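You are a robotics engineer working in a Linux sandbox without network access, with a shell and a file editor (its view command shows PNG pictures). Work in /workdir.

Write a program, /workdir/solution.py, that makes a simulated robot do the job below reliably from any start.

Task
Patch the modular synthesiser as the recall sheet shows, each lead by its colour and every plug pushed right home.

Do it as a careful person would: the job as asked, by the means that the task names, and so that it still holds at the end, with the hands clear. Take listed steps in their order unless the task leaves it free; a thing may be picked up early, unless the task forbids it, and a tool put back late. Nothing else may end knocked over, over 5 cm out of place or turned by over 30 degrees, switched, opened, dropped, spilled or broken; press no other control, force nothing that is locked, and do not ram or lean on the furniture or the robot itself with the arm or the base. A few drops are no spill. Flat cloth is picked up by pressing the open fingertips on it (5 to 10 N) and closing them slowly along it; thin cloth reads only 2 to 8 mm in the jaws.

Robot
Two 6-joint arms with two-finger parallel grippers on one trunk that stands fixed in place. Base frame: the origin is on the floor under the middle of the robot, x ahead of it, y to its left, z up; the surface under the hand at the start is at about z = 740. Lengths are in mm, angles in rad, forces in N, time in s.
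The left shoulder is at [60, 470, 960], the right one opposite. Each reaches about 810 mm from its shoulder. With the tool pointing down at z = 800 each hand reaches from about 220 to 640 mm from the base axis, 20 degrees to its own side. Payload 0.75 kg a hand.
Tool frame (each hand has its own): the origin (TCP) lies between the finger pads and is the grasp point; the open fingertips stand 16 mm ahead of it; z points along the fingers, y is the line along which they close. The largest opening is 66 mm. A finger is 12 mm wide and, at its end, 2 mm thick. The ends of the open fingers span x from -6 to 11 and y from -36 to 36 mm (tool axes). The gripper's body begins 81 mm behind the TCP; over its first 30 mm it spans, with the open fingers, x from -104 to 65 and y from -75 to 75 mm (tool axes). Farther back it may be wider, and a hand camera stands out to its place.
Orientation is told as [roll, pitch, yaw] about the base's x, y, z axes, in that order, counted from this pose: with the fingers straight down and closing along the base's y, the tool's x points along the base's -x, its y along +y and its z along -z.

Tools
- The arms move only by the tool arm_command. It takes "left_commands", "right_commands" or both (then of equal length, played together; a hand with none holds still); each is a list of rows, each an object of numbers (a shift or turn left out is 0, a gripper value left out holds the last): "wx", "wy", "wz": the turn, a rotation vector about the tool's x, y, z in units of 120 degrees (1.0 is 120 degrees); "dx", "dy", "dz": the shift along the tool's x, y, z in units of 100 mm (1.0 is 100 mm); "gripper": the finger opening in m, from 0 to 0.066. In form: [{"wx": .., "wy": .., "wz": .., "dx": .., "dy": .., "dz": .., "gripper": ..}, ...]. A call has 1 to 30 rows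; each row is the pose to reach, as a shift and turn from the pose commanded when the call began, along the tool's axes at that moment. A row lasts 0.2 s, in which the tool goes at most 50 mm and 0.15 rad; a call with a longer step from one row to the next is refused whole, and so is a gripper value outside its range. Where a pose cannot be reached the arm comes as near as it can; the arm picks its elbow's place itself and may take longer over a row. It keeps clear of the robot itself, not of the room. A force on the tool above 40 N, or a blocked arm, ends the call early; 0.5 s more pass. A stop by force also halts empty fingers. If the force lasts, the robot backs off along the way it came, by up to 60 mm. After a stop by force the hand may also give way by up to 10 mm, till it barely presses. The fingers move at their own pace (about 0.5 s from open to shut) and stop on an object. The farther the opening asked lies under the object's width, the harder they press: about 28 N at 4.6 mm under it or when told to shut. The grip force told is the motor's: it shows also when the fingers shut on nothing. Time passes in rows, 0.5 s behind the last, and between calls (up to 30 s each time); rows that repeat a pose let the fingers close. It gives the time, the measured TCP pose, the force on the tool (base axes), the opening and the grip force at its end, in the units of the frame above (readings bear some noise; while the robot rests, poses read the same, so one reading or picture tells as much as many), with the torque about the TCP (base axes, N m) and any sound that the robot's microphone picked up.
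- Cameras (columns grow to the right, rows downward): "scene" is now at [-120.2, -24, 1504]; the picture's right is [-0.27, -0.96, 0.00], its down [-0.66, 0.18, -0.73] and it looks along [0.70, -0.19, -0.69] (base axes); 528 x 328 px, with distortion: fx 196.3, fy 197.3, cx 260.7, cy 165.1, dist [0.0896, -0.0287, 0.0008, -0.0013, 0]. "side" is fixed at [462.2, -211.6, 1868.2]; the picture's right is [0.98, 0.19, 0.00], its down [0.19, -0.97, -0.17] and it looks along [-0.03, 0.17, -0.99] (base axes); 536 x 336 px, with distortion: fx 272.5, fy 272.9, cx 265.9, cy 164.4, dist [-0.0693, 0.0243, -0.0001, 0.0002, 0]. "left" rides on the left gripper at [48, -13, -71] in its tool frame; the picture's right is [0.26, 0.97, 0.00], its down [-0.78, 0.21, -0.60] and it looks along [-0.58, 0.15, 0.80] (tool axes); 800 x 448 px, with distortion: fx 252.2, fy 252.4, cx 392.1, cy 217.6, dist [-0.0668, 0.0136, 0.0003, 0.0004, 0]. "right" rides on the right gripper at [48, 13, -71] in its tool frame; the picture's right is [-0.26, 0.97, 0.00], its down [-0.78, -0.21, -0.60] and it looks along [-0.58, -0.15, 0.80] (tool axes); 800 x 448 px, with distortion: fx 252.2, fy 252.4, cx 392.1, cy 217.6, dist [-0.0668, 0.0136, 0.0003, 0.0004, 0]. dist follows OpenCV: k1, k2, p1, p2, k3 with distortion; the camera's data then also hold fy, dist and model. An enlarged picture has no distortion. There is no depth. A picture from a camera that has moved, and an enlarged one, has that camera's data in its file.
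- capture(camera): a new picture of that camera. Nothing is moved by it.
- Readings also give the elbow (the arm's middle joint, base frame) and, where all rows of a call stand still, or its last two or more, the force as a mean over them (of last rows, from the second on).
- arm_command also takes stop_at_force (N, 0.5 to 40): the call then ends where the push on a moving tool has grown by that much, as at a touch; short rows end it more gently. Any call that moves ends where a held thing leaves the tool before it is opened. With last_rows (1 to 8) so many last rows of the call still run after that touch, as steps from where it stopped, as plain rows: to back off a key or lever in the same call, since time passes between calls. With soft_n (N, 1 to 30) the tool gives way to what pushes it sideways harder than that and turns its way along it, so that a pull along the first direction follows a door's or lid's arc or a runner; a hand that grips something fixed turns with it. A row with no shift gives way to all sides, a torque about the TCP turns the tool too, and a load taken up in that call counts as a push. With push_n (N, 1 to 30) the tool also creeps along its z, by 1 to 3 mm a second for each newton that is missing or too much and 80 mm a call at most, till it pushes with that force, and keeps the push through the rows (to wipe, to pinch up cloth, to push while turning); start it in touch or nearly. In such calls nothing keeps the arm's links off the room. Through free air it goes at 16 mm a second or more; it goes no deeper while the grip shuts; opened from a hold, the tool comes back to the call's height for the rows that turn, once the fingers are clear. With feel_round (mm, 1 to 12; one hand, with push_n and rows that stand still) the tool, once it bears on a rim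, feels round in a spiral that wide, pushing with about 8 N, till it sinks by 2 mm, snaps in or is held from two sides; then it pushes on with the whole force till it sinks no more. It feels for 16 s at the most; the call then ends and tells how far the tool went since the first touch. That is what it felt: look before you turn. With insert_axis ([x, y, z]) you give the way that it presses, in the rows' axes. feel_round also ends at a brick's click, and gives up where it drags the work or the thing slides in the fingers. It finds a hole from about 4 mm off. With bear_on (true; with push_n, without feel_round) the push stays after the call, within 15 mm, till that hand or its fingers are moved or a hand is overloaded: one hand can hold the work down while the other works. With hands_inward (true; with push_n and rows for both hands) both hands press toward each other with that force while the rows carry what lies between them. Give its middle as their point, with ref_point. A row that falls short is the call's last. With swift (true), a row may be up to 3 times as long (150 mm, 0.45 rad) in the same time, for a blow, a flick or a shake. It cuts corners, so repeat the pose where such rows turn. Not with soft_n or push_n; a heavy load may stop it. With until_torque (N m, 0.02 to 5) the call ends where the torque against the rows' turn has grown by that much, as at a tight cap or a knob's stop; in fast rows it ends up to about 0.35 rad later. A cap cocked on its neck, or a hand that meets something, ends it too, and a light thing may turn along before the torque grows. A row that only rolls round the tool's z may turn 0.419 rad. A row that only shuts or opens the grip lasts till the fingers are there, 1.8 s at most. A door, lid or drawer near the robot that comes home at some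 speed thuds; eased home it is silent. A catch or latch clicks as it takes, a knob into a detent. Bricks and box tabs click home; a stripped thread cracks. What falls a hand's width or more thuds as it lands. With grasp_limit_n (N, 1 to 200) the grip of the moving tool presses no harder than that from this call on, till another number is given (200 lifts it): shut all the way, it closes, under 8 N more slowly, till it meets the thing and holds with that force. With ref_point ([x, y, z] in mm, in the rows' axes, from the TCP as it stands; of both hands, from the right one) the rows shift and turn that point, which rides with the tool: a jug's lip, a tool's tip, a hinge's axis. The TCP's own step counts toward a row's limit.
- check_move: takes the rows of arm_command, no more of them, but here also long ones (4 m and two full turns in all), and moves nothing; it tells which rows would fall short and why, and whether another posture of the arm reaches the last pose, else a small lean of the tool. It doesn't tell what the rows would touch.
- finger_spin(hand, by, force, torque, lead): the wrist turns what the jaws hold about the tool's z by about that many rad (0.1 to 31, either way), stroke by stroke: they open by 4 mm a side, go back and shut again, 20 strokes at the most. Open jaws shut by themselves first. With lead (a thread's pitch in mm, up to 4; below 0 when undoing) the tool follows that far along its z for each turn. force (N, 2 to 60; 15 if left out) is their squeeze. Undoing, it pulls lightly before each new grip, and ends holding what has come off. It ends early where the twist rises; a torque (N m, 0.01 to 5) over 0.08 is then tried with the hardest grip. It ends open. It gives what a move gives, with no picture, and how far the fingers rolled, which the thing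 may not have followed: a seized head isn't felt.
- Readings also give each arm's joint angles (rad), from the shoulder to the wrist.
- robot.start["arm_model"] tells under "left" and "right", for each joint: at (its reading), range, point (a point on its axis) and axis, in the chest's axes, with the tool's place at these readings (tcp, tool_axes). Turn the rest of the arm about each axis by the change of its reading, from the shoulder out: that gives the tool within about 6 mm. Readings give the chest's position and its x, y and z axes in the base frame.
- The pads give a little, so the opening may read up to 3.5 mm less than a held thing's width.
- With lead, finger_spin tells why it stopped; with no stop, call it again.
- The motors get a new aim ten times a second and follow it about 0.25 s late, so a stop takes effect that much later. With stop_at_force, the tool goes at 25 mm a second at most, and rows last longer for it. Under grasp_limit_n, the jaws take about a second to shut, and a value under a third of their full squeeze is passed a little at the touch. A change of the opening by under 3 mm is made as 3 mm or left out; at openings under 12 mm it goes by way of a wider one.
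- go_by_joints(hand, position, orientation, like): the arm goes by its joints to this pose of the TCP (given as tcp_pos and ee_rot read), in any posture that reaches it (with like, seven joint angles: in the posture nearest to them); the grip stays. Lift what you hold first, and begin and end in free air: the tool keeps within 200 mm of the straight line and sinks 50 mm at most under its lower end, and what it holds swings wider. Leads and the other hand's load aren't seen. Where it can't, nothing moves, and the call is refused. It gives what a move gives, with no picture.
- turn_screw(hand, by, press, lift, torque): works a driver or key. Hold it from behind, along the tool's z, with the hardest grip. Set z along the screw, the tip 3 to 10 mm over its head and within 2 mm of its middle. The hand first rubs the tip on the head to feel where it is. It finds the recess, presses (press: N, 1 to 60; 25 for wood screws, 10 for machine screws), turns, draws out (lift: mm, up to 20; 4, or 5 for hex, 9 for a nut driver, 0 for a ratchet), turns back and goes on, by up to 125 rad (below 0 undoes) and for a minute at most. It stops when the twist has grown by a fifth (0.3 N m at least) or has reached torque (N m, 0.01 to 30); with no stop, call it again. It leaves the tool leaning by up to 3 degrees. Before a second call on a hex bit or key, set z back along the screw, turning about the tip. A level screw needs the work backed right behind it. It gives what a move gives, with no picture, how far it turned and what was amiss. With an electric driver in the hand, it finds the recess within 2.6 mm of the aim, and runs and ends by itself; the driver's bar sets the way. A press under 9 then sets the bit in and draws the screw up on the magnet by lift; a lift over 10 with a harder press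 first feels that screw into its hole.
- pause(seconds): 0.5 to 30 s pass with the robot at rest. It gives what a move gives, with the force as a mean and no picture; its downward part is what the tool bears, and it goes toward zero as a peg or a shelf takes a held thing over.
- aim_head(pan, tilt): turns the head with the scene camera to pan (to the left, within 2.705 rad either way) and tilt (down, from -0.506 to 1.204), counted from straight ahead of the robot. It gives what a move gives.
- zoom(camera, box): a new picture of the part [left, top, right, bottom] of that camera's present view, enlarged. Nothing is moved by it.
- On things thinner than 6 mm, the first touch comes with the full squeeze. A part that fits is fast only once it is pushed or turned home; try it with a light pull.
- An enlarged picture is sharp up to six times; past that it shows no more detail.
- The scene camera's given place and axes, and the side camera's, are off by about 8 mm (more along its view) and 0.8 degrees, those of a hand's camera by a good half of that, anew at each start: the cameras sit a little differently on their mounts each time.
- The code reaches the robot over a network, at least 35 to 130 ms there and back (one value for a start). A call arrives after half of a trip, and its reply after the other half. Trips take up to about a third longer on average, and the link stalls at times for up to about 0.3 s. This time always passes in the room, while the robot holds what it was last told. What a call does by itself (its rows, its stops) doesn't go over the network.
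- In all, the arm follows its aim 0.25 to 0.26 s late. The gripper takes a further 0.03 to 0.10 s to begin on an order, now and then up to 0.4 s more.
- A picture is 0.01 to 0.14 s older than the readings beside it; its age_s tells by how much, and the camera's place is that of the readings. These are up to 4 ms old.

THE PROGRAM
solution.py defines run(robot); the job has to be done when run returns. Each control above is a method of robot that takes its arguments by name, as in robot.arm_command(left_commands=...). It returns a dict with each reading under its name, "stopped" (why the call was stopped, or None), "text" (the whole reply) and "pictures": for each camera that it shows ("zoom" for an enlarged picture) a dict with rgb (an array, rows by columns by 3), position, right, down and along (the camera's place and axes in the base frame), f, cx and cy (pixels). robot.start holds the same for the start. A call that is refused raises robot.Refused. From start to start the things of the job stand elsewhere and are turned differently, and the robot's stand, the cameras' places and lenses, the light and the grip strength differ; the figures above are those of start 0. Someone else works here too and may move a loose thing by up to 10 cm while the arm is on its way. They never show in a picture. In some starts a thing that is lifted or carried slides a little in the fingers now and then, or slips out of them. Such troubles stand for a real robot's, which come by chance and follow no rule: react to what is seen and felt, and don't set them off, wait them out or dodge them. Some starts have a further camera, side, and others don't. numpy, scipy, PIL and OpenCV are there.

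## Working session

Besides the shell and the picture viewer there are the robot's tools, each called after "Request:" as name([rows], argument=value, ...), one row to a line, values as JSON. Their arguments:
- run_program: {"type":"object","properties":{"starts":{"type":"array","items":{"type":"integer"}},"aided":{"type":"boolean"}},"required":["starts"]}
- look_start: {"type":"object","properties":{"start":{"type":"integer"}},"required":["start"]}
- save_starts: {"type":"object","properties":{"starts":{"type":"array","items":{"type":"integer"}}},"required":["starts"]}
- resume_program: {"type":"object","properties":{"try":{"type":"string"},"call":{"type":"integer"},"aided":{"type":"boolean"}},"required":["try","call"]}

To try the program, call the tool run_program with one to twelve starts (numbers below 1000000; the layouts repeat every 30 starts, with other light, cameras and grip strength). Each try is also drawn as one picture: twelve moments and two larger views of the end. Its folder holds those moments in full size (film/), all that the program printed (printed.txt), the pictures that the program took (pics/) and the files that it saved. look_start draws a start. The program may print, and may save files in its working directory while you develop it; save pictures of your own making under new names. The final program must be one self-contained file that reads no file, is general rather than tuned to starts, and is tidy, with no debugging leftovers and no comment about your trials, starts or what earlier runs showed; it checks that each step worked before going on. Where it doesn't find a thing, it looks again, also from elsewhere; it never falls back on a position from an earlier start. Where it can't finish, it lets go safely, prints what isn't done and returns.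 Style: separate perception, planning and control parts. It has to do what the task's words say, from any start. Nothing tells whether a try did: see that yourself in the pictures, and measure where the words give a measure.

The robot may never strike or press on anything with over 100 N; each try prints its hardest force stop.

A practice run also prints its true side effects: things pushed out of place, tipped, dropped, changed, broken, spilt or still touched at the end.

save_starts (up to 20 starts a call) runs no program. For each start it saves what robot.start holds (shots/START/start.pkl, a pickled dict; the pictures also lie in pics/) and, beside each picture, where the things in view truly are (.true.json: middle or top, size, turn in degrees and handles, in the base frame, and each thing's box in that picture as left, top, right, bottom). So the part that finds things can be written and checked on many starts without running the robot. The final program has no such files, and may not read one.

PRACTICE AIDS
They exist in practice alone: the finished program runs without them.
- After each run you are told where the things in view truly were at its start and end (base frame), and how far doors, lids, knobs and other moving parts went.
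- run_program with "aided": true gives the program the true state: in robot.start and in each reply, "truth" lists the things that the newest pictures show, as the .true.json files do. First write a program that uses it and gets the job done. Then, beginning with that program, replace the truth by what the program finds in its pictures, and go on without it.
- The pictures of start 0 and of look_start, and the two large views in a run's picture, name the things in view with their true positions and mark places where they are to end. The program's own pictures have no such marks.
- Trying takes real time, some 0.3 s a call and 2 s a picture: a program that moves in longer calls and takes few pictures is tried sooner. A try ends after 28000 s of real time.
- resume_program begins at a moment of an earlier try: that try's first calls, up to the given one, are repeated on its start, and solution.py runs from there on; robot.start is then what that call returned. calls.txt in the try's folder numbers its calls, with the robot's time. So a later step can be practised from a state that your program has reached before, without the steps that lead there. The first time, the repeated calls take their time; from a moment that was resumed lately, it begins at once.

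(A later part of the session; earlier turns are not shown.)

```bash
cd /workdir; cat src/a_head.py src/b_arm.py src/k_room.py
```

```text
"""Patch the modular synthesiser as its recall sheet shows."""
import collections
import contextlib
import functools
import itertools
import math
import time
from dataclasses import dataclass, field

import cv2
import numpy as np
from scipy import ndimage
from scipy.optimize import least_squares
from scipy.spatial.distance import cdist
from scipy.spatial.transform import Rotation

# --------------------------------------------------------------------------------------------------
# Geometry (mm, rad; a pose is a 4 x 4 matrix)
# --------------------------------------------------------------------------------------------------

UP = np.array([0.0, 0.0, 1.0])
FINGERS_DOWN = np.diag([-1.0, 1.0, -1.0])
deg = np.radians


def unit(v):
    v = np.asarray(v, float)
    return v / np.linalg.norm(v, axis=-1, keepdims=True)


def distance(a, b):
    return np.linalg.norm(np.subtract(a, b), axis=-1)


def angle_between(a, b):
    return np.arccos(np.clip(unit(a) @ unit(b), -1.0, 1.0))


def ramp(value, low, high):
    return np.clip((value - low) / (high - low), 0.0, 1.0)


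def wrap(angle):
    return (angle + np.pi) % (2 * np.pi) - np.pi


def turn(vector):
    return cv2.Rodrigues(np.asarray(vector, float))[0]


def turn_vector(matrix):
    return Rotation.from_matrix(matrix).as_rotvec()


def turn_y(angle):
    c, s = math.cos(angle), math.sin(angle)
    return np.array([[c, 0.0, s], [0.0, 1.0, 0.0], [-s, 0.0, c]])


def turn_z(angle):
    c, s = math.cos(angle), math.sin(angle)
    return np.array([[c, -s, 0.0], [s, c, 0.0], [0.0, 0.0, 1.0]])


def turn_onto(a, b):
    """The smallest rotation that takes direction a to direction b."""
    axis = np.cross(unit(a), unit(b))
    return turn(axis / max(np.linalg.norm(axis), 1e-9) * angle_between(a, b))


def basis(axis):
    """Some right-handed axes whose third one is this."""
    x, y, z = axis
    side = np.array([-y, x, 0.0] if abs(z) < 0.9 else [0.0, -z, y])
    a, b, c = side = side / math.hypot(*side)
    return np.array([side, [y * c - z * b, z * a - x * c, x * b - y * a], axis]).T


def pose(axes=np.eye(3), place=(0.0, 0.0, 0.0)):
    matrix = np.eye(4)
    matrix[:3, :3], matrix[:3, 3] = axes, place
    return matrix


def inverse(matrix):
    return pose(matrix[:3, :3].T, -matrix[:3, :3].T @ matrix[:3, 3])


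def apply(matrix, points):
    return np.asarray(points, float) @ matrix[:3, :3].T + matrix[:3, 3]


def shifted(matrix, shift):
    return pose(matrix[:3, :3], matrix[:3, 3] + shift)


def nudge(six):
    return pose(turn(six[:3]), six[3:])


def blend(a, b, share):
    between = turn_vector(a[:3, :3].T @ b[:3, :3])
    return pose(a[:3, :3] @ turn(between * share), a[:3, 3] + (b[:3, 3] - a[:3, 3]) * share)


def mean_pose(matrices):
    matrices = np.array(matrices)
    return pose(Rotation.from_matrix(matrices[:, :3, :3]).mean().as_matrix(), matrices[:, :3, 3].mean(axis=0))


def gap_between(a, b):
    """Distance and angle between two poses."""
    cosine = (np.trace(a[:3, :3].T @ b[:3, :3]) - 1) / 2
    return distance(a[:3, 3], b[:3, 3]), np.arccos(np.clip(cosine, -1.0, 1.0))


def heading(azimuth):
    return np.array([np.cos(azimuth), np.sin(azimuth), 0.0])


def tool_axes(azimuth, tilt, roll):
    """Axes of a tool that leans from straight down toward an azimuth, and is rolled about its fingers."""
    return turn_z(azimuth) @ turn_y(-tilt) @ FINGERS_DOWN @ turn_z(roll)


# --------------------------------------------------------------------------------------------------
# Arm model
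# --------------------------------------------------------------------------------------------------

SIDES = ("left", "right")
UPPER_ARM, UPPER_ARM_BEND = np.hypot(300.0, 60.0), np.arctan2(60.0, 300.0)
FOREARM, WRIST_TO_TCP = 300.0, 199.7


def told_pose(reply, side):
    """A tool's pose as the readings tell it."""
    return pose(Rotation.from_euler("xyz", reply[f"{side}_ee_rot"]).as_matrix() @ FINGERS_DOWN, reply[f"{side}_tcp_pos"])


class ArmModel:
    """Kinematics of one arm: as its motors read it, and as it truly stands once calibrated."""

    # joint offsets, turn and shift of the shoulder, turn and shift of the camera on its mount
    ERROR_SPREAD = np.r_[deg([1.5, 1.0, 1.0, 4.0, 3.0, 2.0]), deg([0.7, 0.7, 0.1]), [2.0] * 3,
                         deg([0.6] * 3), [4.0, 3.0, 5.0]]

    def __init__(self, side, start):
        told = start["arm_model"][side]
        self.side = side
        self.sign = -1 if side == "left" else 1
        self.shoulder = np.add(start["chest position"], told["point"][1])
        self.low, self.high = np.delete(np.array(told["range"]), 2, axis=0).T
        self.lens = View(start["pictures"][side])
        self.told_mount = inverse(told_pose(start, side)) @ self.lens.told
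        self.set_errors(np.zeros(len(self.ERROR_SPREAD)))

    def set_errors(self, errors):
        self.errors = errors
        self.offsets = errors[:6]
        self.base = pose(place=self.shoulder) @ nudge(errors[6:12]) @ pose(place=-self.shoulder)
        self.mount = nudge(errors[12:18]) @ self.told_mount

    def chain(self, joints):
        """Elbow, wrist and tool pose of an ideal arm."""
        waist = turn_z(self.sign * joints[0])
        elbow = self.shoulder + (waist @ turn_y(joints[1] + UPPER_ARM_BEND))[:, 2] * UPPER_ARM
        forearm = waist @ turn_y(joints[1] + joints[2])
        wrist = elbow + forearm[:, 2] * FOREARM
        axes = forearm @ turn_z(self.sign * joints[3]) @ turn_y(joints[4]) @ turn_z(self.sign * joints[5])
        return elbow, wrist, pose(axes, wrist + axes[:, 2] * WRIST_TO_TCP)

    def read_pose(self, joints):
        return self.chain(joints)[2]

    def true_pose(self, joints):
        return self.base @ self.chain(joints + self.offsets)[2]

    def true_camera(self, told_camera, joints):
        told = self.read_pose(joints) @ self.told_mount
        return told_camera @ inverse(told) @ self.true_pose(joints) @ self.mount

    def posture(self, tool, margin=0.08):
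        """The joint readings that truly put the tool at this pose, or None if they lie too near a limit."""
        tool = inverse(self.base) @ tool
        x, y, z = tool[:3, 3] - tool[:3, 2] * WRIST_TO_TCP - self.shoulder
        span = math.hypot(x, y, z)
        if not 60.0 < span < UPPER_ARM + FOREARM - 1.0:
            return None
        waist, slope = math.atan2(y, x), math.atan2(math.hypot(x, y), z)
        lift = slope - math.acos((UPPER_ARM ** 2 + span ** 2 - FOREARM ** 2) / (2 * UPPER_ARM * span)) - UPPER_ARM_BEND
        fore = slope + math.acos((FOREARM ** 2 + span ** 2 - UPPER_ARM ** 2) / (2 * FOREARM * span))
        rest = (turn_z(waist) @ turn_y(fore)).T @ tool[:3, :3]
        joints = np.array([self.sign * waist, lift, fore - lift, self.sign * math.atan2(rest[1, 2], rest[0, 2]),
                           math.acos(min(max(rest[2, 2], -1.0), 1.0)),
                           self.sign * math.atan2(rest[2, 1], -rest[2, 0])]) - self.offsets
        return joints if self.margin(joints) > margin else None

    def margin(self, joints):
        """How far the posture is from the joints' stops, a stretched elbow, a straight wrist and an upturned hand."""
        return min((joints - self.low).min(), (self.high - joints).min(), joints[2] - UPPER_ARM_BEND - 0.2,
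                   joints[4] - 0.12, joints[4] + self.offsets[4] - 0.12, np.pi - abs(joints[3] + joints[5]))

    def line(self, joints, target, margin=0.02):
        """The postures along a straight line to a true pose, or None if the arm can't follow it."""
        here, path = self.true_pose(joints), [joints]
        shift, angle = gap_between(here, target)
        count = int(max(shift / 12.0, angle / 0.08)) + 1
        for step in range(count):
            path.append(self.posture(blend(here, target, (step + 1) / count), margin))
            if path[-1] is None or np.abs(path[-1] - path[-2]).max() > 0.5:
                return None
        return path[1:]


# --------------------------------------------------------------------------------------------------
# Planning: what the arms must keep clear of (a body is a set of balls: x, y, z, radius)
# --------------------------------------------------------------------------------------------------

FINGER_BALLS = np.array([(3.0, 1.0, 12.5, 3.0), (4.5, 2.5, 3.0, 4.0), (7.0, 5.0, -9.0, 6.0), (11.0, 8.0, -24.0, 9.0),
                         (16.0, 12.0, -42.0, 12.0), (16.0, 14.0, -62.0, 14.0)])
BODY_BALLS = np.array([(x, y, -96.0, 16.0) for x in (-12.0, 12.0) for y in (-60.0, -30.0, 0.0, 30.0, 60.0)]
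                      + [(-82.0, y, -120.0, 28.0) for y in (-8.0, 8.0)]
                      + [(-45.0, 0.0, -122.0, 20.0), (0.0, 0.0, -130.0, 36.0), (0.0, 0.0, -170.0, 36.0)])
FINGER_END, FINGERS = 8, 24  # so many of a hand's first balls make up the ends of its fingers, and the whole fingers
NO_BALLS = np.zeros((0, 4))
FAR = 5000.0
CASE_LOW, CASE_HIGH = np.array([-70.0, -181.0, -FAR]), np.array([108.0, 181.0, 0.0])  # in the panel frame
CABLE_GIVE = 10.0  # a cable may be brushed so far aside


@functools.lru_cache(maxsize=None)
def hand_balls(sign, gap):
    """The gripper in its tool frame, fingertips first."""
    fingers = [ball * [x, y, 1, 1] + [0, y * gap / 2, 0, 0] for ball in FINGER_BALLS for x in (-1, 1) for y in (-1, 1)]
    return np.vstack([fingers, BODY_BALLS, [(52.0, 13.0 * sign, -88.0, 18.0)]])


def moved_balls(matrix, balls):
    return np.c_[apply(matrix, balls[:, :3]), balls[:, 3]]


def rod(start, end, radius, count):
    return np.c_[np.linspace(start, end, count), np.full(count, radius)]


def plug_balls(plug, first=3.0, last=PLUG_LENGTH):
    along = np.arange(first, last, 7.0)
    return np.c_[plug.at(along), np.interp(along, *PROFILE.T)]


def cable_balls(first, second):
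    """Roughly how the cable arches between two plugs."""
    share = np.linspace(0.0, 1.0, 24)[:, None]
    blends = np.c_[(1 - share) ** 3, 3 * share * (1 - share) ** 2, 3 * share ** 2 * (1 - share), share ** 3]
    for reach in np.arange(40.0, 240.0, 20.0):
        curve = blends @ np.r_[first.at(PLUG_LENGTH + np.array([0, reach])), second.at(PLUG_LENGTH + np.array([reach, 0]))]
        if distance(curve[1:], curve[:-1]).sum() > CABLE_LENGTH - 15.0:
            break
    return np.c_[curve, np.full(len(curve), 3.0)]


def dangling_balls(held):
    """How a lead's cable and other plug hang from a held plug."""
    out, lengths = heading(math.atan2(held.axis[1], held.axis[0])), np.linspace(0.0, CABLE_LENGTH + PLUG_LENGTH, 30)
    slopes = 4 * np.arctan(math.tan(angle_between(held.axis, -UP) / 4) * np.exp(-(lengths[1:] - lengths[1] / 2) / CABLE_BEND))
    curve = held.at(PLUG_LENGTH) + np.cumsum(np.outer(np.sin(slopes), out) - np.outer(np.cos(slopes), UP), axis=0) * lengths[1]
    return np.c_[curve, np.full(len(curve), 3.0)]


def hanging_plug(held):
    return Plug(dangling_balls(held)[-1, :3], UP)


def arm_balls(model, joints, gap, load=NO_BALLS):
    """An arm from its fingertips to its elbow, with what it holds (given in the tool frame)."""
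    elbow, wrist, tool = model.chain(joints + model.offsets)
    hand = moved_balls(tool, np.vstack([hand_balls(model.sign, round(gap)), load]))
    return moved_balls(model.base, np.vstack([hand, rod(wrist, elbow, 38.0, 7)]))


def apart(balls, others):
    """The least gap between two bodies."""
    return (cdist(balls[:, :3], others[:, :3]) - balls[:, 3:] - others[:, 3]).min() if len(others) else np.inf


class Block:
    def __init__(self, low, high, frame=np.eye(4)):
        self.middle, self.half = np.add(low, high) / 2, np.subtract(high, low) / 2
        self.into = inverse(frame)

    def gap(self, balls):
        beyond = np.abs(apply(self.into, balls[:, :3]) - self.middle) - self.half
        return (np.linalg.norm(np.maximum(beyond, 0), axis=1) + np.minimum(beyond.max(axis=1), 0) - balls[:, 3]).min()


class Room:
    """The furniture, and what is known so far of the things on the desk."""

    def __init__(self):
        self.panel = self.sheet = None
        self.seated, self.plugs, self.cables = {}, NO_BALLS, NO_BALLS
        self.blocks = {"stand": Block((-FAR, -FAR, 0), (200, FAR, 835)),
                       "wall": Block((-FAR, -FAR, 0), (FAR, -690, FAR)),
                       "partition": Block((900, -FAR, 0), (FAR, FAR, FAR)),
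                       "synthesiser": Block((0, -400, 0), (FAR, 400, 830)),
                       "sheet": Block((540, -400, 0), (FAR, 400, 1000))}

    def set_panel(self, panel):
        self.panel = panel
        self.blocks["synthesiser"] = Block(CASE_LOW, CASE_HIGH, panel)
        self.blocks["knobs"] = Block((72, -155, -FAR), (98, 155, 22), panel)
        self.set_seated(None, None)

    def set_sheet(self, sheet):
        """The sheet's face, and the prop behind it."""
        height, width = SHEET_HALF_SIZE
        self.sheet = sheet
        self.blocks["sheet"] = Block((-height, -width, -200.0), (height, width, 2.0), sheet)

    def jack(self, number):
        return apply(self.panel, JACKS[number])

    def runs_under_case(self, plug, margin):
        """Whether the cable of a plug on the desk heads in under the synthesiser, or to within a margin of it."""
        spots = apply(inverse(self.panel), plug.at(PLUG_LENGTH + np.arange(0.0, 170.0, 5.0)))
        return np.all((spots > CASE_LOW - margin) & (spots < CASE_HIGH + margin), axis=1).any()

    def foot_of_case(self, plug):
        """The point at the foot of the synthesiser that a plug's cable heads for."""
        spots = apply(inverse(self.panel), plug.at(PLUG_LENGTH + np.arange(0.0, 300.0, 5.0)))
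        nearest = np.clip(spots, CASE_LOW, CASE_HIGH)
        return np.r_[apply(self.panel, nearest[np.argmin(distance(spots[:, :2], nearest[:, :2]))])[:2], TABLE_Z + 5.0]

    def plug_in(self, jack):
        return Plug(self.jack(jack) - PIN_LENGTH * UP, UP)

    def seated_balls(self, jacks):
        """The plugs in these jacks, with the stiff start of their cables."""
        return np.vstack([NO_BALLS] + [plug_balls(self.plug_in(jack), 36.0, 100.0) for jack in jacks])

    def jacks_of(self, colour):
        return [jack for jack in self.seated if self.seated[jack] == colour]

    def set_seated(self, jack, colour):
        """Notes which lead sits in a jack; None for an empty one."""
        self.seated = {number: lead for number, lead in {**self.seated, jack: colour}.items() if lead}
        self.plugs = self.seated_balls(self.seated)
        self.cables = np.vstack([NO_BALLS] + [cable_balls(*map(self.plug_in, self.jacks_of(lead)))
                                              for lead in COLOURS if len(self.jacks_of(lead)) == 2])

    def clearance(self, balls, skip=()):
        gaps = [block.gap(balls) for name, block in self.blocks.items() if name not in skip]
        if "desk" not in skip:
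            gaps.append((balls[:, 2] - balls[:, 3]).min() - TABLE_Z)
        if "plugs" not in skip:
            gaps += [apart(balls, self.plugs), max(apart(balls, self.cables), -5.0) + CABLE_GIVE]
        return min(gaps)


def find_route(start, goal, clearances, valid, rng, wanted=30.0, tries=200):
    """Postures from start to goal (joint vectors of one or both arms) that keep all of some gaps open, or None."""
    def spread(corners):
        legs = [np.linspace(a, b, int(np.abs(b - a).max() / 0.05) + 2)[1:] for a, b in zip(corners, corners[1:])]
        return np.vstack(legs)

    def rate(vias):
        path = spread([start, *vias, goal])
        gaps, gone, left = np.array([clearances(joints) for joints in path])[:, matter], cdist(path, [start]), cdist(path, [goal])
        due = np.minimum(np.minimum(ends[0] + 150 * gone, ends[1] + 150 * left), wanted)
        lack = np.max(due - gaps, axis=1, initial=0.0)
        unsafe = np.any(gaps < np.minimum(ends[0] - 2.0 + 20 * gone, 4.0))
        return distance(path[1:], path[:-1]).sum() + np.sum((lack / 15.0) ** 2) + 5.0 * unsafe, lack.max(), unsafe, path

    ends = np.array([clearances(start), clearances(goal)])
    matter = (ends[0] != ends[1]) | (ends[0] > 10.0)  # a narrow gap between things that stay put is none of the route's business
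    ends = ends[:, matter]
    if ends[1].min(initial=FAR) < 4.0:
        return None
    vias = np.linspace(start, goal, 4)[1:3]
    best = rate(vias)
    for _ in range(tries):
        if best[1] < 0.3 * wanted and not best[2]:
            break
        shifts = rng.normal(size=(1, len(start))) * rng.choice([0.08, 0.2, 0.45]) * (rng.random(len(start)) < 0.5)
        other = vias + shifts * [[[1], [0]], [[0], [1]], [[1], [1]]][rng.integers(3)]
        if all(map(valid, other)) and (rating := rate(other))[0] < best[0]:
            vias, best = other, rating
    return None if best[2] else best[3]
```

Request:
run_program(starts=[124,126,135,136,158,162,148,125,145,122,130,127])

```text
start 124: the program ran to its end; ended at 1333 s after 746 calls; force stops 0; side effects: none; picture: runs/063_start124/film.png
truly, at the start (base frame, mm): yellow patch lead middle [423.0, 232.0, 743.0]; yellow patch plug middle [550.0, 250.0, 747.0], turned 88.0 degrees; yellow patch plug middle [549.0, 205.0, 747.0], turned 88.0 degrees; white patch lead middle [389.0, -432.0, 743.0]; white patch plug middle [514.0, -408.0, 747.0], turned 90.0 degrees; white patch plug middle [514.0, -453.0, 747.0], turned 90.0 degrees; blue patch lead middle [372.0, 150.0, 743.0]; blue patch plug middle [499.0, 166.0, 747.0], turned 87.0 degrees; blue patch plug middle [497.0, 121.0, 747.0], turned 87.0 degrees; green patch lead middle [546.0, -302.0, 743.0]; green patch plug middle [662.0, -245.0, 747.0], turned 93.0 degrees; green patch plug middle [664.0, -290.0, 747.0], turned 93.0 degrees; red patch lead middle [427.0, 359.0, 743.0]; red patch plug middle [555.0, 354.0, 747.0], turned 78.0 degrees; red patch plug middle [545.0, 310.0, 747.0], turned 78.0 degrees; purple patch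 lead middle [498.0, -532.0, 743.0]
truly, at the end (base frame, mm): yellow patch lead middle [490.0, 2.0, 928.0]; yellow patch plug middle [476.0, -19.0, 808.0], turned 14.0 degrees; yellow patch plug middle [469.0, 36.0, 808.0], turned 161.0 degrees; white patch lead middle [501.0, -30.0, 898.0]; white patch plug middle [490.0, -130.0, 808.0], turned -74.0 degrees; white patch plug middle [426.0, 31.0, 808.0], turned 49.0 degrees; blue patch lead middle [479.0, -133.0, 903.0]; blue patch plug middle [462.0, -247.0, 808.0], turned 22.0 degrees; blue patch plug middle [434.0, -25.0, 808.0], turned 162.0 degrees; green patch lead middle [411.0, -111.0, 842.0]; green patch plug middle [483.0, -74.0, 808.0], turned -148.0 degrees; green patch plug middle [455.0, -191.0, 808.0], turned -16.0 degrees; red patch lead middle [490.0, -128.0, 918.0]; red patch plug middle [498.0, -186.0, 808.0], turned 38.0 degrees; red patch plug middle [448.0, -135.0, 808.0], turned 133.0 degrees; purple patch lead middle [445.0, -199.0, 927.0]
.2], 11: [2.6], 12: [1.0], 3: [3.1], 13: [4.0]} {13: 0}
END 1332.2 []
                                                                                                                                                                                                                                                                                                                                                                                                                                                                                                                                                                                                                                                                                                                                                                                                                                                                                                                                                                                                                                                                                                                                                                                                                                                                                                                                          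                                                                                                                                                                                                                                                                                                                                                                                                                                                                                                                                                                                                                                                                                                                                                                                                                                                                                                                                                                                                                                                                                                                                                      
seated 12 t 1332.2 real 2342

start 126: the program ran to its end; ended at 1736 s after 977 calls; force stops 0; side effects: none; picture: runs/063_start126/film.png
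truly, at the start (base frame, mm): yellow patch lead middle [380.0, 274.0, 743.0]; yellow patch plug middle [506.0, 298.0, 747.0], turned 91.0 degrees; yellow patch plug middle [506.0, 253.0, 747.0], turned 91.0 degrees; white patch lead middle [374.0, -379.0, 743.0]; white patch plug middle [499.0, -354.0, 747.0], turned 91.0 degrees; white patch plug middle [500.0, -399.0, 747.0], turned 94.0 degrees; blue patch lead middle [399.0, 171.0, 743.0]; blue patch plug middle [524.0, 198.0, 747.0], turned 93.0 degrees; blue patch plug middle [526.0, 153.0, 747.0], turned 93.0 degrees; green patch lead middle [369.0, -298.0, 743.0]; green patch plug middle [495.0, -274.0, 747.0], turned 90.0 degrees; green patch plug middle [495.0, -319.0, 747.0], turned 90.0 degrees; red patch lead middle [428.0, 353.0, 743.0]; red patch plug middle [546.0, 402.0, 747.0], turned 102.0 degrees; red patch plug middle [555.0, 358.0, 747.0], turned 102.0 degrees; purple patch lead middle [485.0, -415.0, 743.0]
truly, at the end (base frame, mm): yellow patch lead middle [453.0, 61.0, 930.0]; yellow patch plug middle [436.0, 18.0, 808.0], turned -51.0 degrees; yellow patch plug middle [435.0, 74.0, 807.0], turned 154.0 degrees; white patch lead middle [375.0, -11.0, 844.0]; white patch plug middle [392.0, 73.0, 808.0], turned 88.0 degrees; white patch plug middle [438.0, -94.0, 808.0], turned -123.0 degrees; blue patch lead middle [405.0, -91.0, 909.0]; blue patch plug middle [397.0, -206.0, 808.0], turned 34.0 degrees; blue patch plug middle [393.0, 17.0, 808.0], turned 154.0 degrees; green patch lead middle [459.0, -112.0, 850.0]; green patch plug middle [396.0, -151.0, 808.0], turned -55.0 degrees; green patch plug middle [437.0, -38.0, 808.0], turned 10.0 degrees; red patch lead middle [441.0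, -96.0, 922.0]; red patch plug middle [439.0, -150.0, 809.0], turned 20.0 degrees; red patch plug middle [395.0, -95.0, 808.0], turned 149.0 degrees; purple patch lead middle [402.0, -184.0, 903.0]
 3: [5.4, 3.6], 13: [4.8], 11: [4.8], 12: [3.1]} {2: 0}
END 1735.3 []
                                                                                                                                                                                                                                                                                                                                                                                                                                                                                                                                                                                                                                                                                                                                                                                                                                                                                                                                                                                                                                                                                                                                                                                                                                                                                                                                                                                                                                                                                                                                                                                                                                                                                                                                                                                                                                                                                                                                                                                                                                                                                                                                                                                                                   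                                                                                                                                                                                                                                                                             
seated 12 t 1735.3 real 3201

start 135: the program ran to its end; ended at 1276 s after 751 calls; force stops 0; side effects: none; picture: runs/063_start135/film.png
truly, at the start (base frame, mm): yellow patch lead middle [577.0, 397.0, 743.0]; yellow patch plug middle [704.0, 380.0, 747.0], turned 72.0 degrees; yellow patch plug middle [690.0, 337.0, 747.0], turned 72.0 degrees; white patch lead middle [492.0, -285.0, 743.0]; white patch plug middle [617.0, -260.0, 747.0], turned 91.0 degrees; white patch plug middle [618.0, -305.0, 747.0], turned 91.0 degrees; blue patch lead middle [410.0, 313.0, 743.0]; blue patch plug middle [537.0, 323.0, 747.0], turned 85.0 degrees; blue patch plug middle [533.0, 279.0, 747.0], turned 85.0 degrees; green patch lead middle [459.0, -212.0, 743.0]; green patch plug middle [581.0, -174.0, 747.0], turned 97.0 degrees; green patch plug middle [587.0, -218.0, 747.0], turned 97.0 degrees; red patch lead middle [531.0, 491.0, 743.0]; red patch plug middle [658.0, 490.0, 747.0], turned 79.0 degrees; red patch plug middle [650.0, 445.0, 747.0], turned 79.0 degrees; purple patch lead middle [406.0, -421.0, 743.0]
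truly, at the end (base frame, mm): yellow patch lead middle [470.0, 176.0, 932.0]; yellow patch plug middle [479.0, 146.0, 808.0], turned 76.0 degrees; yellow patch plug middle [480.0, 202.0, 808.0], turned -175.0 degrees; white patch lead middle [448.0, 97.0, 915.0]; white patch plug middle [476.0, 34.0, 808.0], turned -127.0 degrees; white patch plug middle [437.0, 203.0, 808.0], turned 132.0 degrees; blue patch lead middle [445.0, 43.0, 901.0]; blue patch plug middle [430.0, -76.0, 808.0], turned 128.0 degrees; blue patch plug middle [436.0, 147.0, 808.0], turned 138.0 degrees; green patch lead middle [499.0, 16.0, 857.0]; green patch plug middle [432.0, -21.0, 808.0], turned -113.0 degrees; green patch plug middle [477.0, 90.0, 808.0], turned -45.0 degrees; red patch lead middle [402.0, -28.0, 865.0]; red patch plug middle [433.0, 35.0, 808.0], turned 88.0 degrees; red patch plug middle [474.0, -22.0, 808.0], turned 88.0 degrees; purple patch lead middle [433.0, -34.0, 928.0]
.0], 3: [5.2, 0.9], 13: [2.2], 11: [4.1], 12: [0.6]} {}
END 1276.2 []
                                                                                                                                                                                                                                                                                                                                                                                                                                                                                                                                                                                                                                                                                                                                                                                                                                                                                                                                                                                                                                                                                                                                                                                                                                                                                                                                                                                      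                                                                                                                                                                                                                                                                                                                                                                                                                                                                                                                                                                                                                                                                                                                                                                                                                                                                                                                                                                                                                                                                                                          
seated 12 t 1276.2 real 2134

start 136: the program ran to its end; ended at 1829 s after 1156 calls; force stops 0; side effects: modular purple lead is still touched; picture: runs/063_start136/film.png
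truly, at the start (base frame, mm): yellow patch lead middle [282.0, 328.0, 743.0]; yellow patch plug middle [407.0, 356.0, 747.0], turned 93.0 degrees; yellow patch plug middle [409.0, 312.0, 747.0], turned 93.0 degrees; white patch lead middle [321.0, -338.0, 743.0]; white patch plug middle [446.0, -312.0, 747.0], turned 91.0 degrees; white patch plug middle [447.0, -357.0, 747.0], turned 91.0 degrees; blue patch lead middle [317.0, 245.0, 743.0]; blue patch plug middle [443.0, 267.0, 747.0], turned 90.0 degrees; blue patch plug middle [443.0, 222.0, 747.0], turned 90.0 degrees; green patch lead middle [328.0, -265.0, 743.0]; green patch plug middle [445.0, -213.0, 747.0], turned 104.0 degrees; green patch plug middle [455.0, -257.0, 747.0], turned 104.0 degrees; red patch lead middle [267.0, 482.0, 743.0]; red patch plug middle [394.0, 475.0, 747.0], turned 77.0 degrees; red patch plug middle [384.0, 431.0, 747.0], turned 77.0 degrees; purple patch lead middle [388.0, -427.0, 743.0]
truly, at the end (base frame, mm): yellow patch lead middle [390.0, 131.0, 931.0]; yellow patch plug middle [380.0, 92.0, 808.0], turned -40.0 degrees; yellow patch plug middle [382.0, 148.0, 808.0], turned -160.0 degrees; white patch lead middle [392.0, 68.0, 915.0]; white patch plug middle [374.0, -20.0, 808.0], turned -97.0 degrees; white patch plug middle [339.0, 149.0, 808.0], turned 130.0 degrees; blue patch lead middle [359.0, -17.0, 893.0]; blue patch plug middle [327.0, -130.0, 808.0], turned 55.0 degrees; blue patch plug middle [336.0, 93.0, 808.0], turned 139.0 degrees; green patch lead middle [344.0, -29.0, 835.0]; green patch plug middle [377.0, 36.0, 808.0], turned -103.0 degrees; green patch plug middle [329.0, -74.0, 808.0], turned -90.0 degrees; red patch lead middle [310.0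, -76.0, 861.0]; red patch plug middle [332.0, -18.0, 808.0], turned 138.0 degrees; red patch plug middle [372.0, -76.0, 808.0], turned 26.0 degrees; purple patch lead middle [387.0, -428.0, 1140.0]
t home in FILTER OUT', 'the purple plug is not home in AMPLIFIER IN']
                                                                                                                                                                                                                                                                                                                                                                                                                                                                                                                                                                                                                                                                                                                                                                                                                                                                                                                                                                                                                                                                                                                                                                                                                                                                                                                                                                                                                                                                                                                                                                                                                                                                                                                                                                                                                                                                                                                                                                                                                                                                                                                                                                                                                   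                                                                                                                                                                                                                                                                             
seated 10 t 1828.4 real 3572

start 158: the program ran to its end; ended at 1422 s after 840 calls; force stops 0; side effects: none; picture: runs/063_start158/film.png
truly, at the start (base frame, mm): yellow patch lead middle [472.0, 217.0, 743.0]; yellow patch plug middle [587.0, 273.0, 747.0], turned 106.0 degrees; yellow patch plug middle [600.0, 230.0, 747.0], turned 106.0 degrees; white patch lead middle [383.0, -393.0, 743.0]; white patch plug middle [506.0, -361.0, 747.0], turned 94.0 degrees; white patch plug middle [510.0, -406.0, 747.0], turned 94.0 degrees; blue patch lead middle [367.0, 171.0, 744.0]; blue patch plug middle [480.0, 235.0, 747.0], turned 105.0 degrees; blue patch plug middle [494.0, 183.0, 747.0], turned 106.0 degrees; green patch lead middle [456.0, -227.0, 743.0]; green patch plug middle [582.0, -249.0, 747.0], turned 70.0 degrees; green patch plug middle [566.0, -291.0, 747.0], turned 70.0 degrees; red patch lead middle [267.0, 484.0, 743.0]; red patch plug middle [386.0, 439.0, 747.0], turned 59.0 degrees; red patch plug middle [363.0, 400.0, 747.0], turned 59.0 degrees; purple patch lead middle [302.0, -551.0, 743.0]
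truly, at the end (base frame, mm): yellow patch lead middle [532.0, 72.0, 934.0]; yellow patch plug middle [519.0, 47.0, 808.0], turned 155.0 degrees; yellow patch plug middle [537.0, 100.0, 808.0], turned -178.0 degrees; white patch lead middle [530.0, 21.0, 897.0]; white patch plug middle [483.0, -59.0, 808.0], turned -102.0 degrees; white patch plug middle [496.0, 114.0, 808.0], turned 47.0 degrees; blue patch lead middle [448.0, -34.0, 871.0]; blue patch plug middle [406.0, -151.0, 808.0], turned 20.0 degrees; blue patch plug middle [478.0, 61.0, 808.0], turned 155.0 degrees; green patch lead middle [507.0, -69.0, 909.0]; green patch plug middle [424.0, -98.0, 808.0], turned -88.0 degrees; green patch plug middle [501.0, -6.0, 808.0], turned -159.0 degrees; red patch lead middle [404.0, -63.0, 888.0]; red patch plug middle [442.0, -45.0, 808.0], turned 117.0 degrees; red patch plug middle [465.0, -112.0, 808.0], turned 7.0 degrees; purple patch lead middle [450.0, -119.0, 913.0]
 12: [0.0], 3: [4.1], 13: [2.0], 0: [4.5], 2: [2.8]} {}
END 1421.4 []
                                                                                                                                                                                                                                                                                                                                                                                                                                                                                                                                                                                                                                                                                                                                                                                                                                                                                                                                                                                                                                                                                                                                                                                                                                                                                                                                                                                   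                                                                                                                                                                                                                                                                                                                                                                                                                                                                                                                                                                                                                                                                                                                                                                                                                                                                                                                                                                                                                                                                                                             
seated 12 t 1421.4 real 2555

start 162: the program ran to its end; ended at 2126 s after 1337 calls; force stops 0; side effects: none; picture: runs/063_start162/film.png
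truly, at the start (base frame, mm): yellow patch lead middle [468.0, 372.0, 743.0]; yellow patch plug middle [592.0, 402.0, 747.0], turned 94.0 degrees; yellow patch plug middle [595.0, 357.0, 747.0], turned 94.0 degrees; white patch lead middle [416.0, -291.0, 743.0]; white patch plug middle [540.0, -260.0, 747.0], turned 94.0 degrees; white patch plug middle [543.0, -305.0, 747.0], turned 94.0 degrees; blue patch lead middle [433.0, 293.0, 743.0]; blue patch plug middle [559.0, 316.0, 747.0], turned 90.0 degrees; blue patch plug middle [559.0, 271.0, 747.0], turned 90.0 degrees; green patch lead middle [498.0, -108.0, 743.0]; green patch plug middle [626.0, -116.0, 747.0], turned 76.0 degrees; green patch plug middle [615.0, -160.0, 747.0], turned 76.0 degrees; red patch lead middle [328.0, 550.0, 743.0]; red patch plug middle [441.0, 491.0, 747.0], turned 52.0 degrees; red patch plug middle [414.0, 456.0, 747.0], turned 52.0 degrees; purple patch lead middle [539.0, -200.0, 743.0]
truly, at the end (base frame, mm): yellow patch lead middle [402.0, 192.0, 878.0]; yellow patch plug middle [467.0, 186.0, 808.0], turned 30.0 degrees; yellow patch plug middle [436.0, 140.0, 808.0], turned 152.0 degrees; white patch lead middle [438.0, 109.0, 900.0]; white patch plug middle [373.0, 48.0, 808.0], turned -120.0 degrees; white patch plug middle [432.0, 211.0, 808.0], turned 7.0 degrees; blue patch lead middle [348.0, 73.0, 881.0]; blue patch plug middle [274.0, -21.0, 808.0], turned 6.0 degrees; blue patch plug middle [400.0, 164.0, 808.0], turned -92.0 degrees; green patch lead middle [325.0, 60.0, 829.0]; green patch plug middle [305.0, 26.0, 808.0], turned -22.0 degrees; green patch plug middle [404.0, 94.0, 808.0], turned 137.0 degrees; red patch lead middle [277.0, 27.0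, 841.0]; red patch plug middle [337.0, 72.0, 808.0], turned 119.0 degrees; red patch plug middle [341.0, 1.0, 808.0], turned 34.0 degrees; purple patch lead middle [273.0, 25.0, 844.0]
2: 0, 13: 0}
END 2125.3 ['the purple plug is not home in FILTER OUT']
                                                                                                                                                                                                                                                                                                                                                                                                                                                                                                                                                                                                                                                                                                                                                                                                                                                                                                                                                                                                                                                                                                                                                                                                                                                                                                                                                                                                                                                                                                                                                                                                                                                                                                                                                                                                                                                                                                                                                                                                                                                                                                                                                                                                                                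                                                                                                                                                                                                                                                                
seated 12 t 2125.3 real 4439

start 148: the program ran to its end; ended at 4329 s after 1977 calls; force stops 5, the hardest at 60 N; side effects: modular case is still touched; modular red lead a is still touched; modular red lead b is still touched; modular green lead is still touched; picture: runs/063_start148/film.png
truly, at the start (base frame, mm): yellow patch lead middle [495.0, 140.0, 743.0]; yellow patch plug middle [588.0, 230.0, 747.0], turned 125.0 degrees; yellow patch plug middle [612.0, 192.0, 747.0], turned 123.0 degrees; white patch lead middle [367.0, -381.0, 743.0]; white patch plug middle [492.0, -357.0, 747.0], turned 90.0 degrees; white patch plug middle [492.0, -402.0, 747.0], turned 90.0 degrees; blue patch lead middle [291.0, 251.0, 744.0]; blue patch plug middle [417.0, 278.0, 747.0], turned 86.0 degrees; blue patch plug middle [418.0, 231.0, 747.0], turned 93.0 degrees; green patch lead middle [423.0, -218.0, 743.0]; green patch plug middle [548.0, -244.0, 747.0], turned 70.0 degrees; green patch plug middle [531.0, -286.0, 747.0], turned 67.0 degrees; red patch lead middle [413.0, 281.0, 743.0]; red patch plug middle [520.0, 351.0, 747.0], turned 113.0 degrees; red patch plug middle [537.0, 310.0, 747.0], turned 113.0 degrees; purple patch lead middle [315.0, -457.0, 743.0]
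truly, at the end (base frame, mm): yellow patch lead middle [367.0, 156.0, 758.0]; yellow patch plug middle [362.0, 68.0, 747.0], turned -160.0 degrees; white patch lead middle [366.0, -379.0, 743.0]; white patch plug middle [492.0, -358.0, 747.0], turned 90.0 degrees; white patch plug middle [492.0, -403.0, 747.0], turned 90.0 degrees; blue patch lead middle [326.0, 306.0, 743.0]; blue patch plug middle [461.0, 300.0, 747.0], turned 77.0 degrees; blue patch plug middle [427.0, 224.0, 747.0], turned 65.0 degrees; green patch lead middle [238.0, -89.0, 827.0]; green patch plug middle [246.0, -117.0, 811.0], turned 131.0 degrees; green patch plug middle [290.0, -6.0, 813.0], turned 72.0 degrees; red patch lead middle [255.0, -181.0, 991.0]; red patch plug middle [243.0, -62.0, 930.0], turned 159.0 degrees; red patch plug middle [242.0, -339.0, 1041.0], turned 1.0 degrees; purple patch lead middle [268.0, -79.0, 860.0]; purple patch plug middle [288.0, -174.0, 813.0], turned -28.0 degrees
ny setbacks') ['run:2680', 'job:2677', 'work:2576', 'patch_lead:2524']
                                                                                                                                                                                                                                                                                                                                                                                                                                                                                                                                                                                                                                                                                                                                                                                                                                                                                                                                                                                                                                                                                                                                                                                                                                                                                                                                                                               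                                                                                                                                                                                                                                                                                                                                                                                                                                                                                                                                                                                                                                                                                                                                                                                                                                                                                                                                                                                                                                                                                                                 
seated 4 t 4324.4 real 7372

start 125: the program ran to its end; ended at 1271 s after 697 calls; force stops 0; side effects: none; picture: runs/063_start125/film.png
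truly, at the start (base frame, mm): yellow patch lead middle [329.0, 228.0, 743.0]; yellow patch plug middle [454.0, 256.0, 747.0], turned 93.0 degrees; yellow patch plug middle [456.0, 211.0, 747.0], turned 93.0 degrees; white patch lead middle [314.0, -430.0, 743.0]; white patch plug middle [440.0, -411.0, 747.0], turned 88.0 degrees; white patch plug middle [439.0, -456.0, 747.0], turned 88.0 degrees; blue patch lead middle [310.0, 160.0, 743.0]; blue patch plug middle [437.0, 173.0, 747.0], turned 86.0 degrees; blue patch plug middle [434.0, 128.0, 747.0], turned 86.0 degrees; green patch lead middle [279.0, -344.0, 743.0]; green patch plug middle [403.0, -310.0, 747.0], turned 95.0 degrees; green patch plug middle [407.0, -354.0, 747.0], turned 95.0 degrees; red patch lead middle [344.0, 344.0, 743.0]; red patch plug middle [471.0, 361.0, 747.0], turned 87.0 degrees; red patch plug middle [469.0, 316.0, 747.0], turned 87.0 degrees; purple patch lead middle [279.0, -540.0, 743.0]
truly, at the end (base frame, mm): yellow patch lead middle [391.0, 39.0, 931.0]; yellow patch plug middle [385.0, -3.0, 808.0], turned -58.0 degrees; yellow patch plug middle [383.0, 53.0, 808.0], turned -177.0 degrees; white patch lead middle [393.0, -30.0, 918.0]; white patch plug middle [388.0, -115.0, 808.0], turned -128.0 degrees; white patch plug middle [340.0, 51.0, 808.0], turned 116.0 degrees; blue patch lead middle [368.0, -111.0, 901.0]; blue patch plug middle [349.0, -228.0, 808.0], turned 42.0 degrees; blue patch plug middle [342.0, -5.0, 808.0], turned 156.0 degrees; green patch lead middle [419.0, -127.0, 903.0]; green patch plug middle [347.0, -172.0, 808.0], turned -114.0 degrees; green patch plug middle [387.0, -59.0, 808.0], turned 95.0 degrees; red patch lead middle [393.0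, -117.0, 917.0]; red patch plug middle [390.0, -171.0, 808.0], turned 40.0 degrees; red patch plug middle [345.0, -117.0, 808.0], turned 121.0 degrees; purple patch lead middle [326.0, -223.0, 918.0]
9: [3.0], 3: [4.6], 13: [3.0], 11: [4.1], 12: [1.2]} {}
END 1270.3 []
                                                                                                                                                                                                                                                                                                                                                                                                                                                                                                                                                                                                                                                                                                                                                                                                                                                                                                                                                                                                                                                                                                                                                                                                                                                                                                                                                                                                                                                                                                                                                                                                                                                                                                                                                                                                                                                                                                                                                                                                                                                                                                                                                                                                                 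                                                                                                                                                                                                                                                                               
seated 12 t 1270.3 real 2062

start 145: the program ran to its end; ended at 1367 s after 768 calls; force stops 0; side effects: none; picture: runs/063_start145/film.png
truly, at the start (base frame, mm): yellow patch lead middle [571.0, 152.0, 743.0]; yellow patch plug middle [689.0, 149.0, 747.0], turned 94.0 degrees; yellow patch plug middle [693.0, 104.0, 747.0], turned 94.0 degrees; white patch lead middle [444.0, -426.0, 743.0]; white patch plug middle [570.0, -402.0, 747.0], turned 91.0 degrees; white patch plug middle [570.0, -447.0, 747.0], turned 91.0 degrees; blue patch lead middle [380.0, 133.0, 743.0]; blue patch plug middle [507.0, 147.0, 747.0], turned 86.0 degrees; blue patch plug middle [504.0, 102.0, 747.0], turned 86.0 degrees; green patch lead middle [338.0, -352.0, 743.0]; green patch plug middle [465.0, -332.0, 747.0], turned 89.0 degrees; green patch plug middle [464.0, -377.0, 747.0], turned 89.0 degrees; red patch lead middle [491.0, 421.0, 743.0]; red patch plug middle [608.0, 371.0, 747.0], turned 57.0 degrees; red patch plug middle [584.0, 333.0, 747.0], turned 57.0 degrees; purple patch lead middle [501.0, -522.0, 743.0]
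truly, at the end (base frame, mm): yellow patch lead middle [451.0, 10.0, 846.0]; yellow patch plug middle [495.0, 32.0, 808.0], turned 150.0 degrees; yellow patch plug middle [496.0, -24.0, 808.0], turned 177.0 degrees; white patch lead middle [507.0, -52.0, 913.0]; white patch plug middle [497.0, -136.0, 808.0], turned -122.0 degrees; white patch plug middle [452.0, 31.0, 808.0], turned 72.0 degrees; blue patch lead middle [449.0, -140.0, 910.0]; blue patch plug middle [456.0, -249.0, 808.0], turned 96.0 degrees; blue patch plug middle [453.0, -25.0, 808.0], turned 164.0 degrees; green patch lead middle [521.0, -157.0, 889.0]; green patch plug middle [455.0, -193.0, 808.0], turned -68.0 degrees; green patch plug middle [497.0, -80.0, 808.0], turned -2.0 degrees; red patch lead middle [478.0, -157.0, 932.0]; red patch plug middle [455.0, -137.0, 808.0], turned 84.0 degrees; red patch plug middle [498.0, -192.0, 807.0], turned 27.0 degrees; purple patch lead middle [448.0, -209.0, 930.0]
9: [1.8], 3: [2.7], 13: [1.7], 11: [3.1], 12: [0.8]} {}
END 1366.9 []
                                                                                                                                                                                                                                                                                                                                                                                                                                                                                                                                                                                                                                                                                                                                                                                                                                                                                                                                                                                                                                                                                                                                                                                                                                                                                                                                                                              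                                                                                                                                                                                                                                                                                                                                                                                                                                                                                                                                                                                                                                                                                                                                                                                                                                                                                                                                                                                                                                                                                                                  
seated 12 t 1366.9 real 2354

start 122: the program ran to its end; ended at 1383 s after 790 calls; force stops 0; side effects: none; picture: runs/063_start122/film.png
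truly, at the start (base frame, mm): yellow patch lead middle [316.0, 280.0, 743.0]; yellow patch plug middle [442.0, 303.0, 747.0], turned 90.0 degrees; yellow patch plug middle [442.0, 257.0, 747.0], turned 90.0 degrees; white patch lead middle [456.0, -287.0, 746.0]; white patch plug middle [573.0, -255.0, 747.0], turned 62.0 degrees; white patch plug middle [552.0, -294.0, 747.0], turned 62.0 degrees; blue patch lead middle [379.0, 202.0, 743.0]; blue patch plug middle [506.0, 190.0, 747.0], turned 75.0 degrees; blue patch plug middle [494.0, 146.0, 747.0], turned 75.0 degrees; green patch lead middle [333.0, -256.0, 743.0]; green patch plug middle [460.0, -253.0, 747.0], turned 81.0 degrees; green patch plug middle [453.0, -297.0, 747.0], turned 85.0 degrees; red patch lead middle [308.0, 405.0, 743.0]; red patch plug middle [435.0, 395.0, 747.0], turned 75.0 degrees; red patch plug middle [423.0, 351.0, 747.0], turned 75.0 degrees; purple patch lead middle [338.0, -448.0, 743.0]
truly, at the end (base frame, mm): yellow patch lead middle [313.0, 98.0, 840.0]; yellow patch plug middle [312.0, 86.0, 808.0], turned 83.0 degrees; yellow patch plug middle [316.0, 31.0, 808.0], turned 114.0 degrees; white patch lead middle [327.0, 18.0, 854.0]; white patch plug middle [269.0, 83.0, 808.0], turned -114.0 degrees; white patch plug middle [325.0, -81.0, 808.0], turned -156.0 degrees; blue patch lead middle [316.0, -84.0, 898.0]; blue patch plug middle [290.0, -196.0, 808.0], turned 63.0 degrees; blue patch plug middle [273.0, 27.0, 808.0], turned 121.0 degrees; green patch lead middle [322.0, -79.0, 893.0]; green patch plug middle [286.0, -140.0, 808.0], turned 141.0 degrees; green patch plug middle [320.0, -25.0, 808.0], turned 120.0 degrees; red patch lead middle [294.0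, -115.0, 932.0]; red patch plug middle [282.0, -85.0, 808.0], turned 101.0 degrees; red patch plug middle [329.0, -137.0, 808.0], turned 50.0 degrees; purple patch lead middle [258.0, -173.0, 920.0]
 12: [0.3], 3: [4.2], 13: [1.6], 2: [4.9], 0: [3.0]} {}
END 1382.2 []
                                                                                                                                                                                                                                                                                                                                                                                                                                                                                                                                                                                                                                                                                                                                                                                                                                                                                                                                                                                                                                                                                                                                                                                                                                                                                                                                                                                                                                                                                                                                                                                                                                                                                                                                                                                                                                                                                                                                                                                                                                                                                                                                                                                                                  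                                                                                                                                                                                                                                                                              
seated 12 t 1382.2 real 2333

start 130: the program ran to its end; ended at 1510 s after 859 calls; force stops 0; side effects: none; picture: runs/063_start130/film.png
truly, at the start (base frame, mm): yellow patch lead middle [324.0, 340.0, 743.0]; yellow patch plug middle [452.0, 344.0, 747.0], turned 82.0 degrees; yellow patch plug middle [446.0, 299.0, 747.0], turned 82.0 degrees; white patch lead middle [417.0, -331.0, 743.0]; white patch plug middle [543.0, -307.0, 747.0], turned 90.0 degrees; white patch plug middle [542.0, -352.0, 747.0], turned 90.0 degrees; blue patch lead middle [443.0, 196.0, 743.0]; blue patch plug middle [551.0, 236.0, 747.0], turned 119.0 degrees; blue patch plug middle [573.0, 197.0, 747.0], turned 119.0 degrees; green patch lead middle [457.0, -217.0, 743.0]; green patch plug middle [567.0, -152.0, 747.0], turned 90.0 degrees; green patch plug middle [567.0, -197.0, 747.0], turned 90.0 degrees; red patch lead middle [403.0, 481.0, 743.0]; red patch plug middle [530.0, 490.0, 747.0], turned 84.0 degrees; red patch plug middle [525.0, 446.0, 747.0], turned 84.0 degrees; purple patch lead middle [513.0, -313.0, 744.0]
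truly, at the end (base frame, mm): yellow patch lead middle [498.0, 112.0, 874.0]; yellow patch plug middle [436.0, 77.0, 808.0], turned 16.0 degrees; yellow patch plug middle [441.0, 133.0, 808.0], turned 113.0 degrees; white patch lead middle [464.0, 56.0, 894.0]; white patch plug middle [426.0, -35.0, 808.0], turned -87.0 degrees; white patch plug middle [398.0, 136.0, 808.0], turned 128.0 degrees; blue patch lead middle [376.0, -36.0, 859.0]; blue patch plug middle [393.0, 81.0, 808.0], turned 180.0 degrees; blue patch plug middle [373.0, -143.0, 808.0], turned -170.0 degrees; green patch lead middle [348.0, -21.0, 835.0]; green patch plug middle [431.0, 21.0, 808.0], turned 14.0 degrees; green patch plug middle [378.0, -87.0, 808.0], turned -108.0 degrees; red patch lead middle [398.0, -65.0, 933.0]; red patch plug middle [383.0, -31.0, 808.0], turned 146.0 degrees; red patch plug middle [421.0, -90.0, 808.0], turned 29.0 degrees; purple patch lead middle [353.0, -148.0, 913.0]
9: [3.0], 3: [4.9], 13: [1.3], 11: [4.0], 12: [1.7]} {}
END 1509.8 []
                                                                                                                                                                                                                                                                                                                                                                                                                                                                                                                                                                                                                                                                                                                                                                                                                                                                                                                                                                                                                                                                                                                                                                                                                                                                                                                                                                                   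                                                                                                                                                                                                                                                                                                                                                                                                                                                                                                                                                                                                                                                                                                                                                                                                                                                                                                                                                                                                                                                                                                             
seated 12 t 1509.8 real 2420

start 127: the program ran to its end; ended at 1323 s after 766 calls; force stops 0; side effects: none; picture: runs/063_start127/film.png
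truly, at the start (base frame, mm): yellow patch lead middle [398.0, 272.0, 743.0]; yellow patch plug middle [524.0, 297.0, 747.0], turned 91.0 degrees; yellow patch plug middle [525.0, 252.0, 747.0], turned 91.0 degrees; white patch lead middle [467.0, -368.0, 743.0]; white patch plug middle [592.0, -340.0, 747.0], turned 92.0 degrees; white patch plug middle [594.0, -385.0, 747.0], turned 92.0 degrees; blue patch lead middle [367.0, 195.0, 743.0]; blue patch plug middle [493.0, 217.0, 747.0], turned 90.0 degrees; blue patch plug middle [493.0, 172.0, 747.0], turned 90.0 degrees; green patch lead middle [351.0, -277.0, 743.0]; green patch plug middle [478.0, -273.0, 747.0], turned 82.0 degrees; green patch plug middle [472.0, -317.0, 747.0], turned 82.0 degrees; red patch lead middle [337.0, 367.0, 743.0]; red patch plug middle [463.0, 386.0, 747.0], turned 89.0 degrees; red patch plug middle [462.0, 341.0, 747.0], turned 89.0 degrees; purple patch lead middle [324.0, -565.0, 743.0]
truly, at the end (base frame, mm): yellow patch lead middle [428.0, 86.0, 930.0]; yellow patch plug middle [426.0, 41.0, 808.0], turned 14.0 degrees; yellow patch plug middle [421.0, 97.0, 808.0], turned 149.0 degrees; white patch lead middle [367.0, 0.0, 842.0]; white patch plug middle [378.0, 93.0, 808.0], turned -165.0 degrees; white patch plug middle [436.0, -70.0, 808.0], turned -72.0 degrees; blue patch lead middle [414.0, -67.0, 903.0]; blue patch plug middle [404.0, -186.0, 808.0], turned 36.0 degrees; blue patch plug middle [383.0, 37.0, 808.0], turned 174.0 degrees; green patch lead middle [464.0, -82.0, 899.0]; green patch plug middle [399.0, -130.0, 808.0], turned -104.0 degrees; green patch plug middle [431.0, -14.0, 808.0], turned 29.0 degrees; red patch lead middle [439.0,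 -73.0, 920.0]; red patch plug middle [441.0, -126.0, 808.0], turned 27.0 degrees; red patch plug middle [393.0, -74.0, 808.0], turned 132.0 degrees; purple patch lead middle [391.0, -163.0, 927.0]
: [2.6], 3: [3.5], 13: [-0.2], 11: [3.3], 12: [0.9]} {}
END 1322.9 []
                                                                                                                                                                                                                                                                                                                                                                                                                                                                                                                                                                                                                                                                                                                                                                                                                                                                                                                                                                                                                                                                                                                                                                                                                                                                                                                                                                                                                                                                                                                                                                                                                                                                                                                                                                                                                                                                                                                                                                                                                                                                                                                                                                                                                    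                                                                                                                                                                                                                                                                            
seated 12 t 1322.9 real 2253
```

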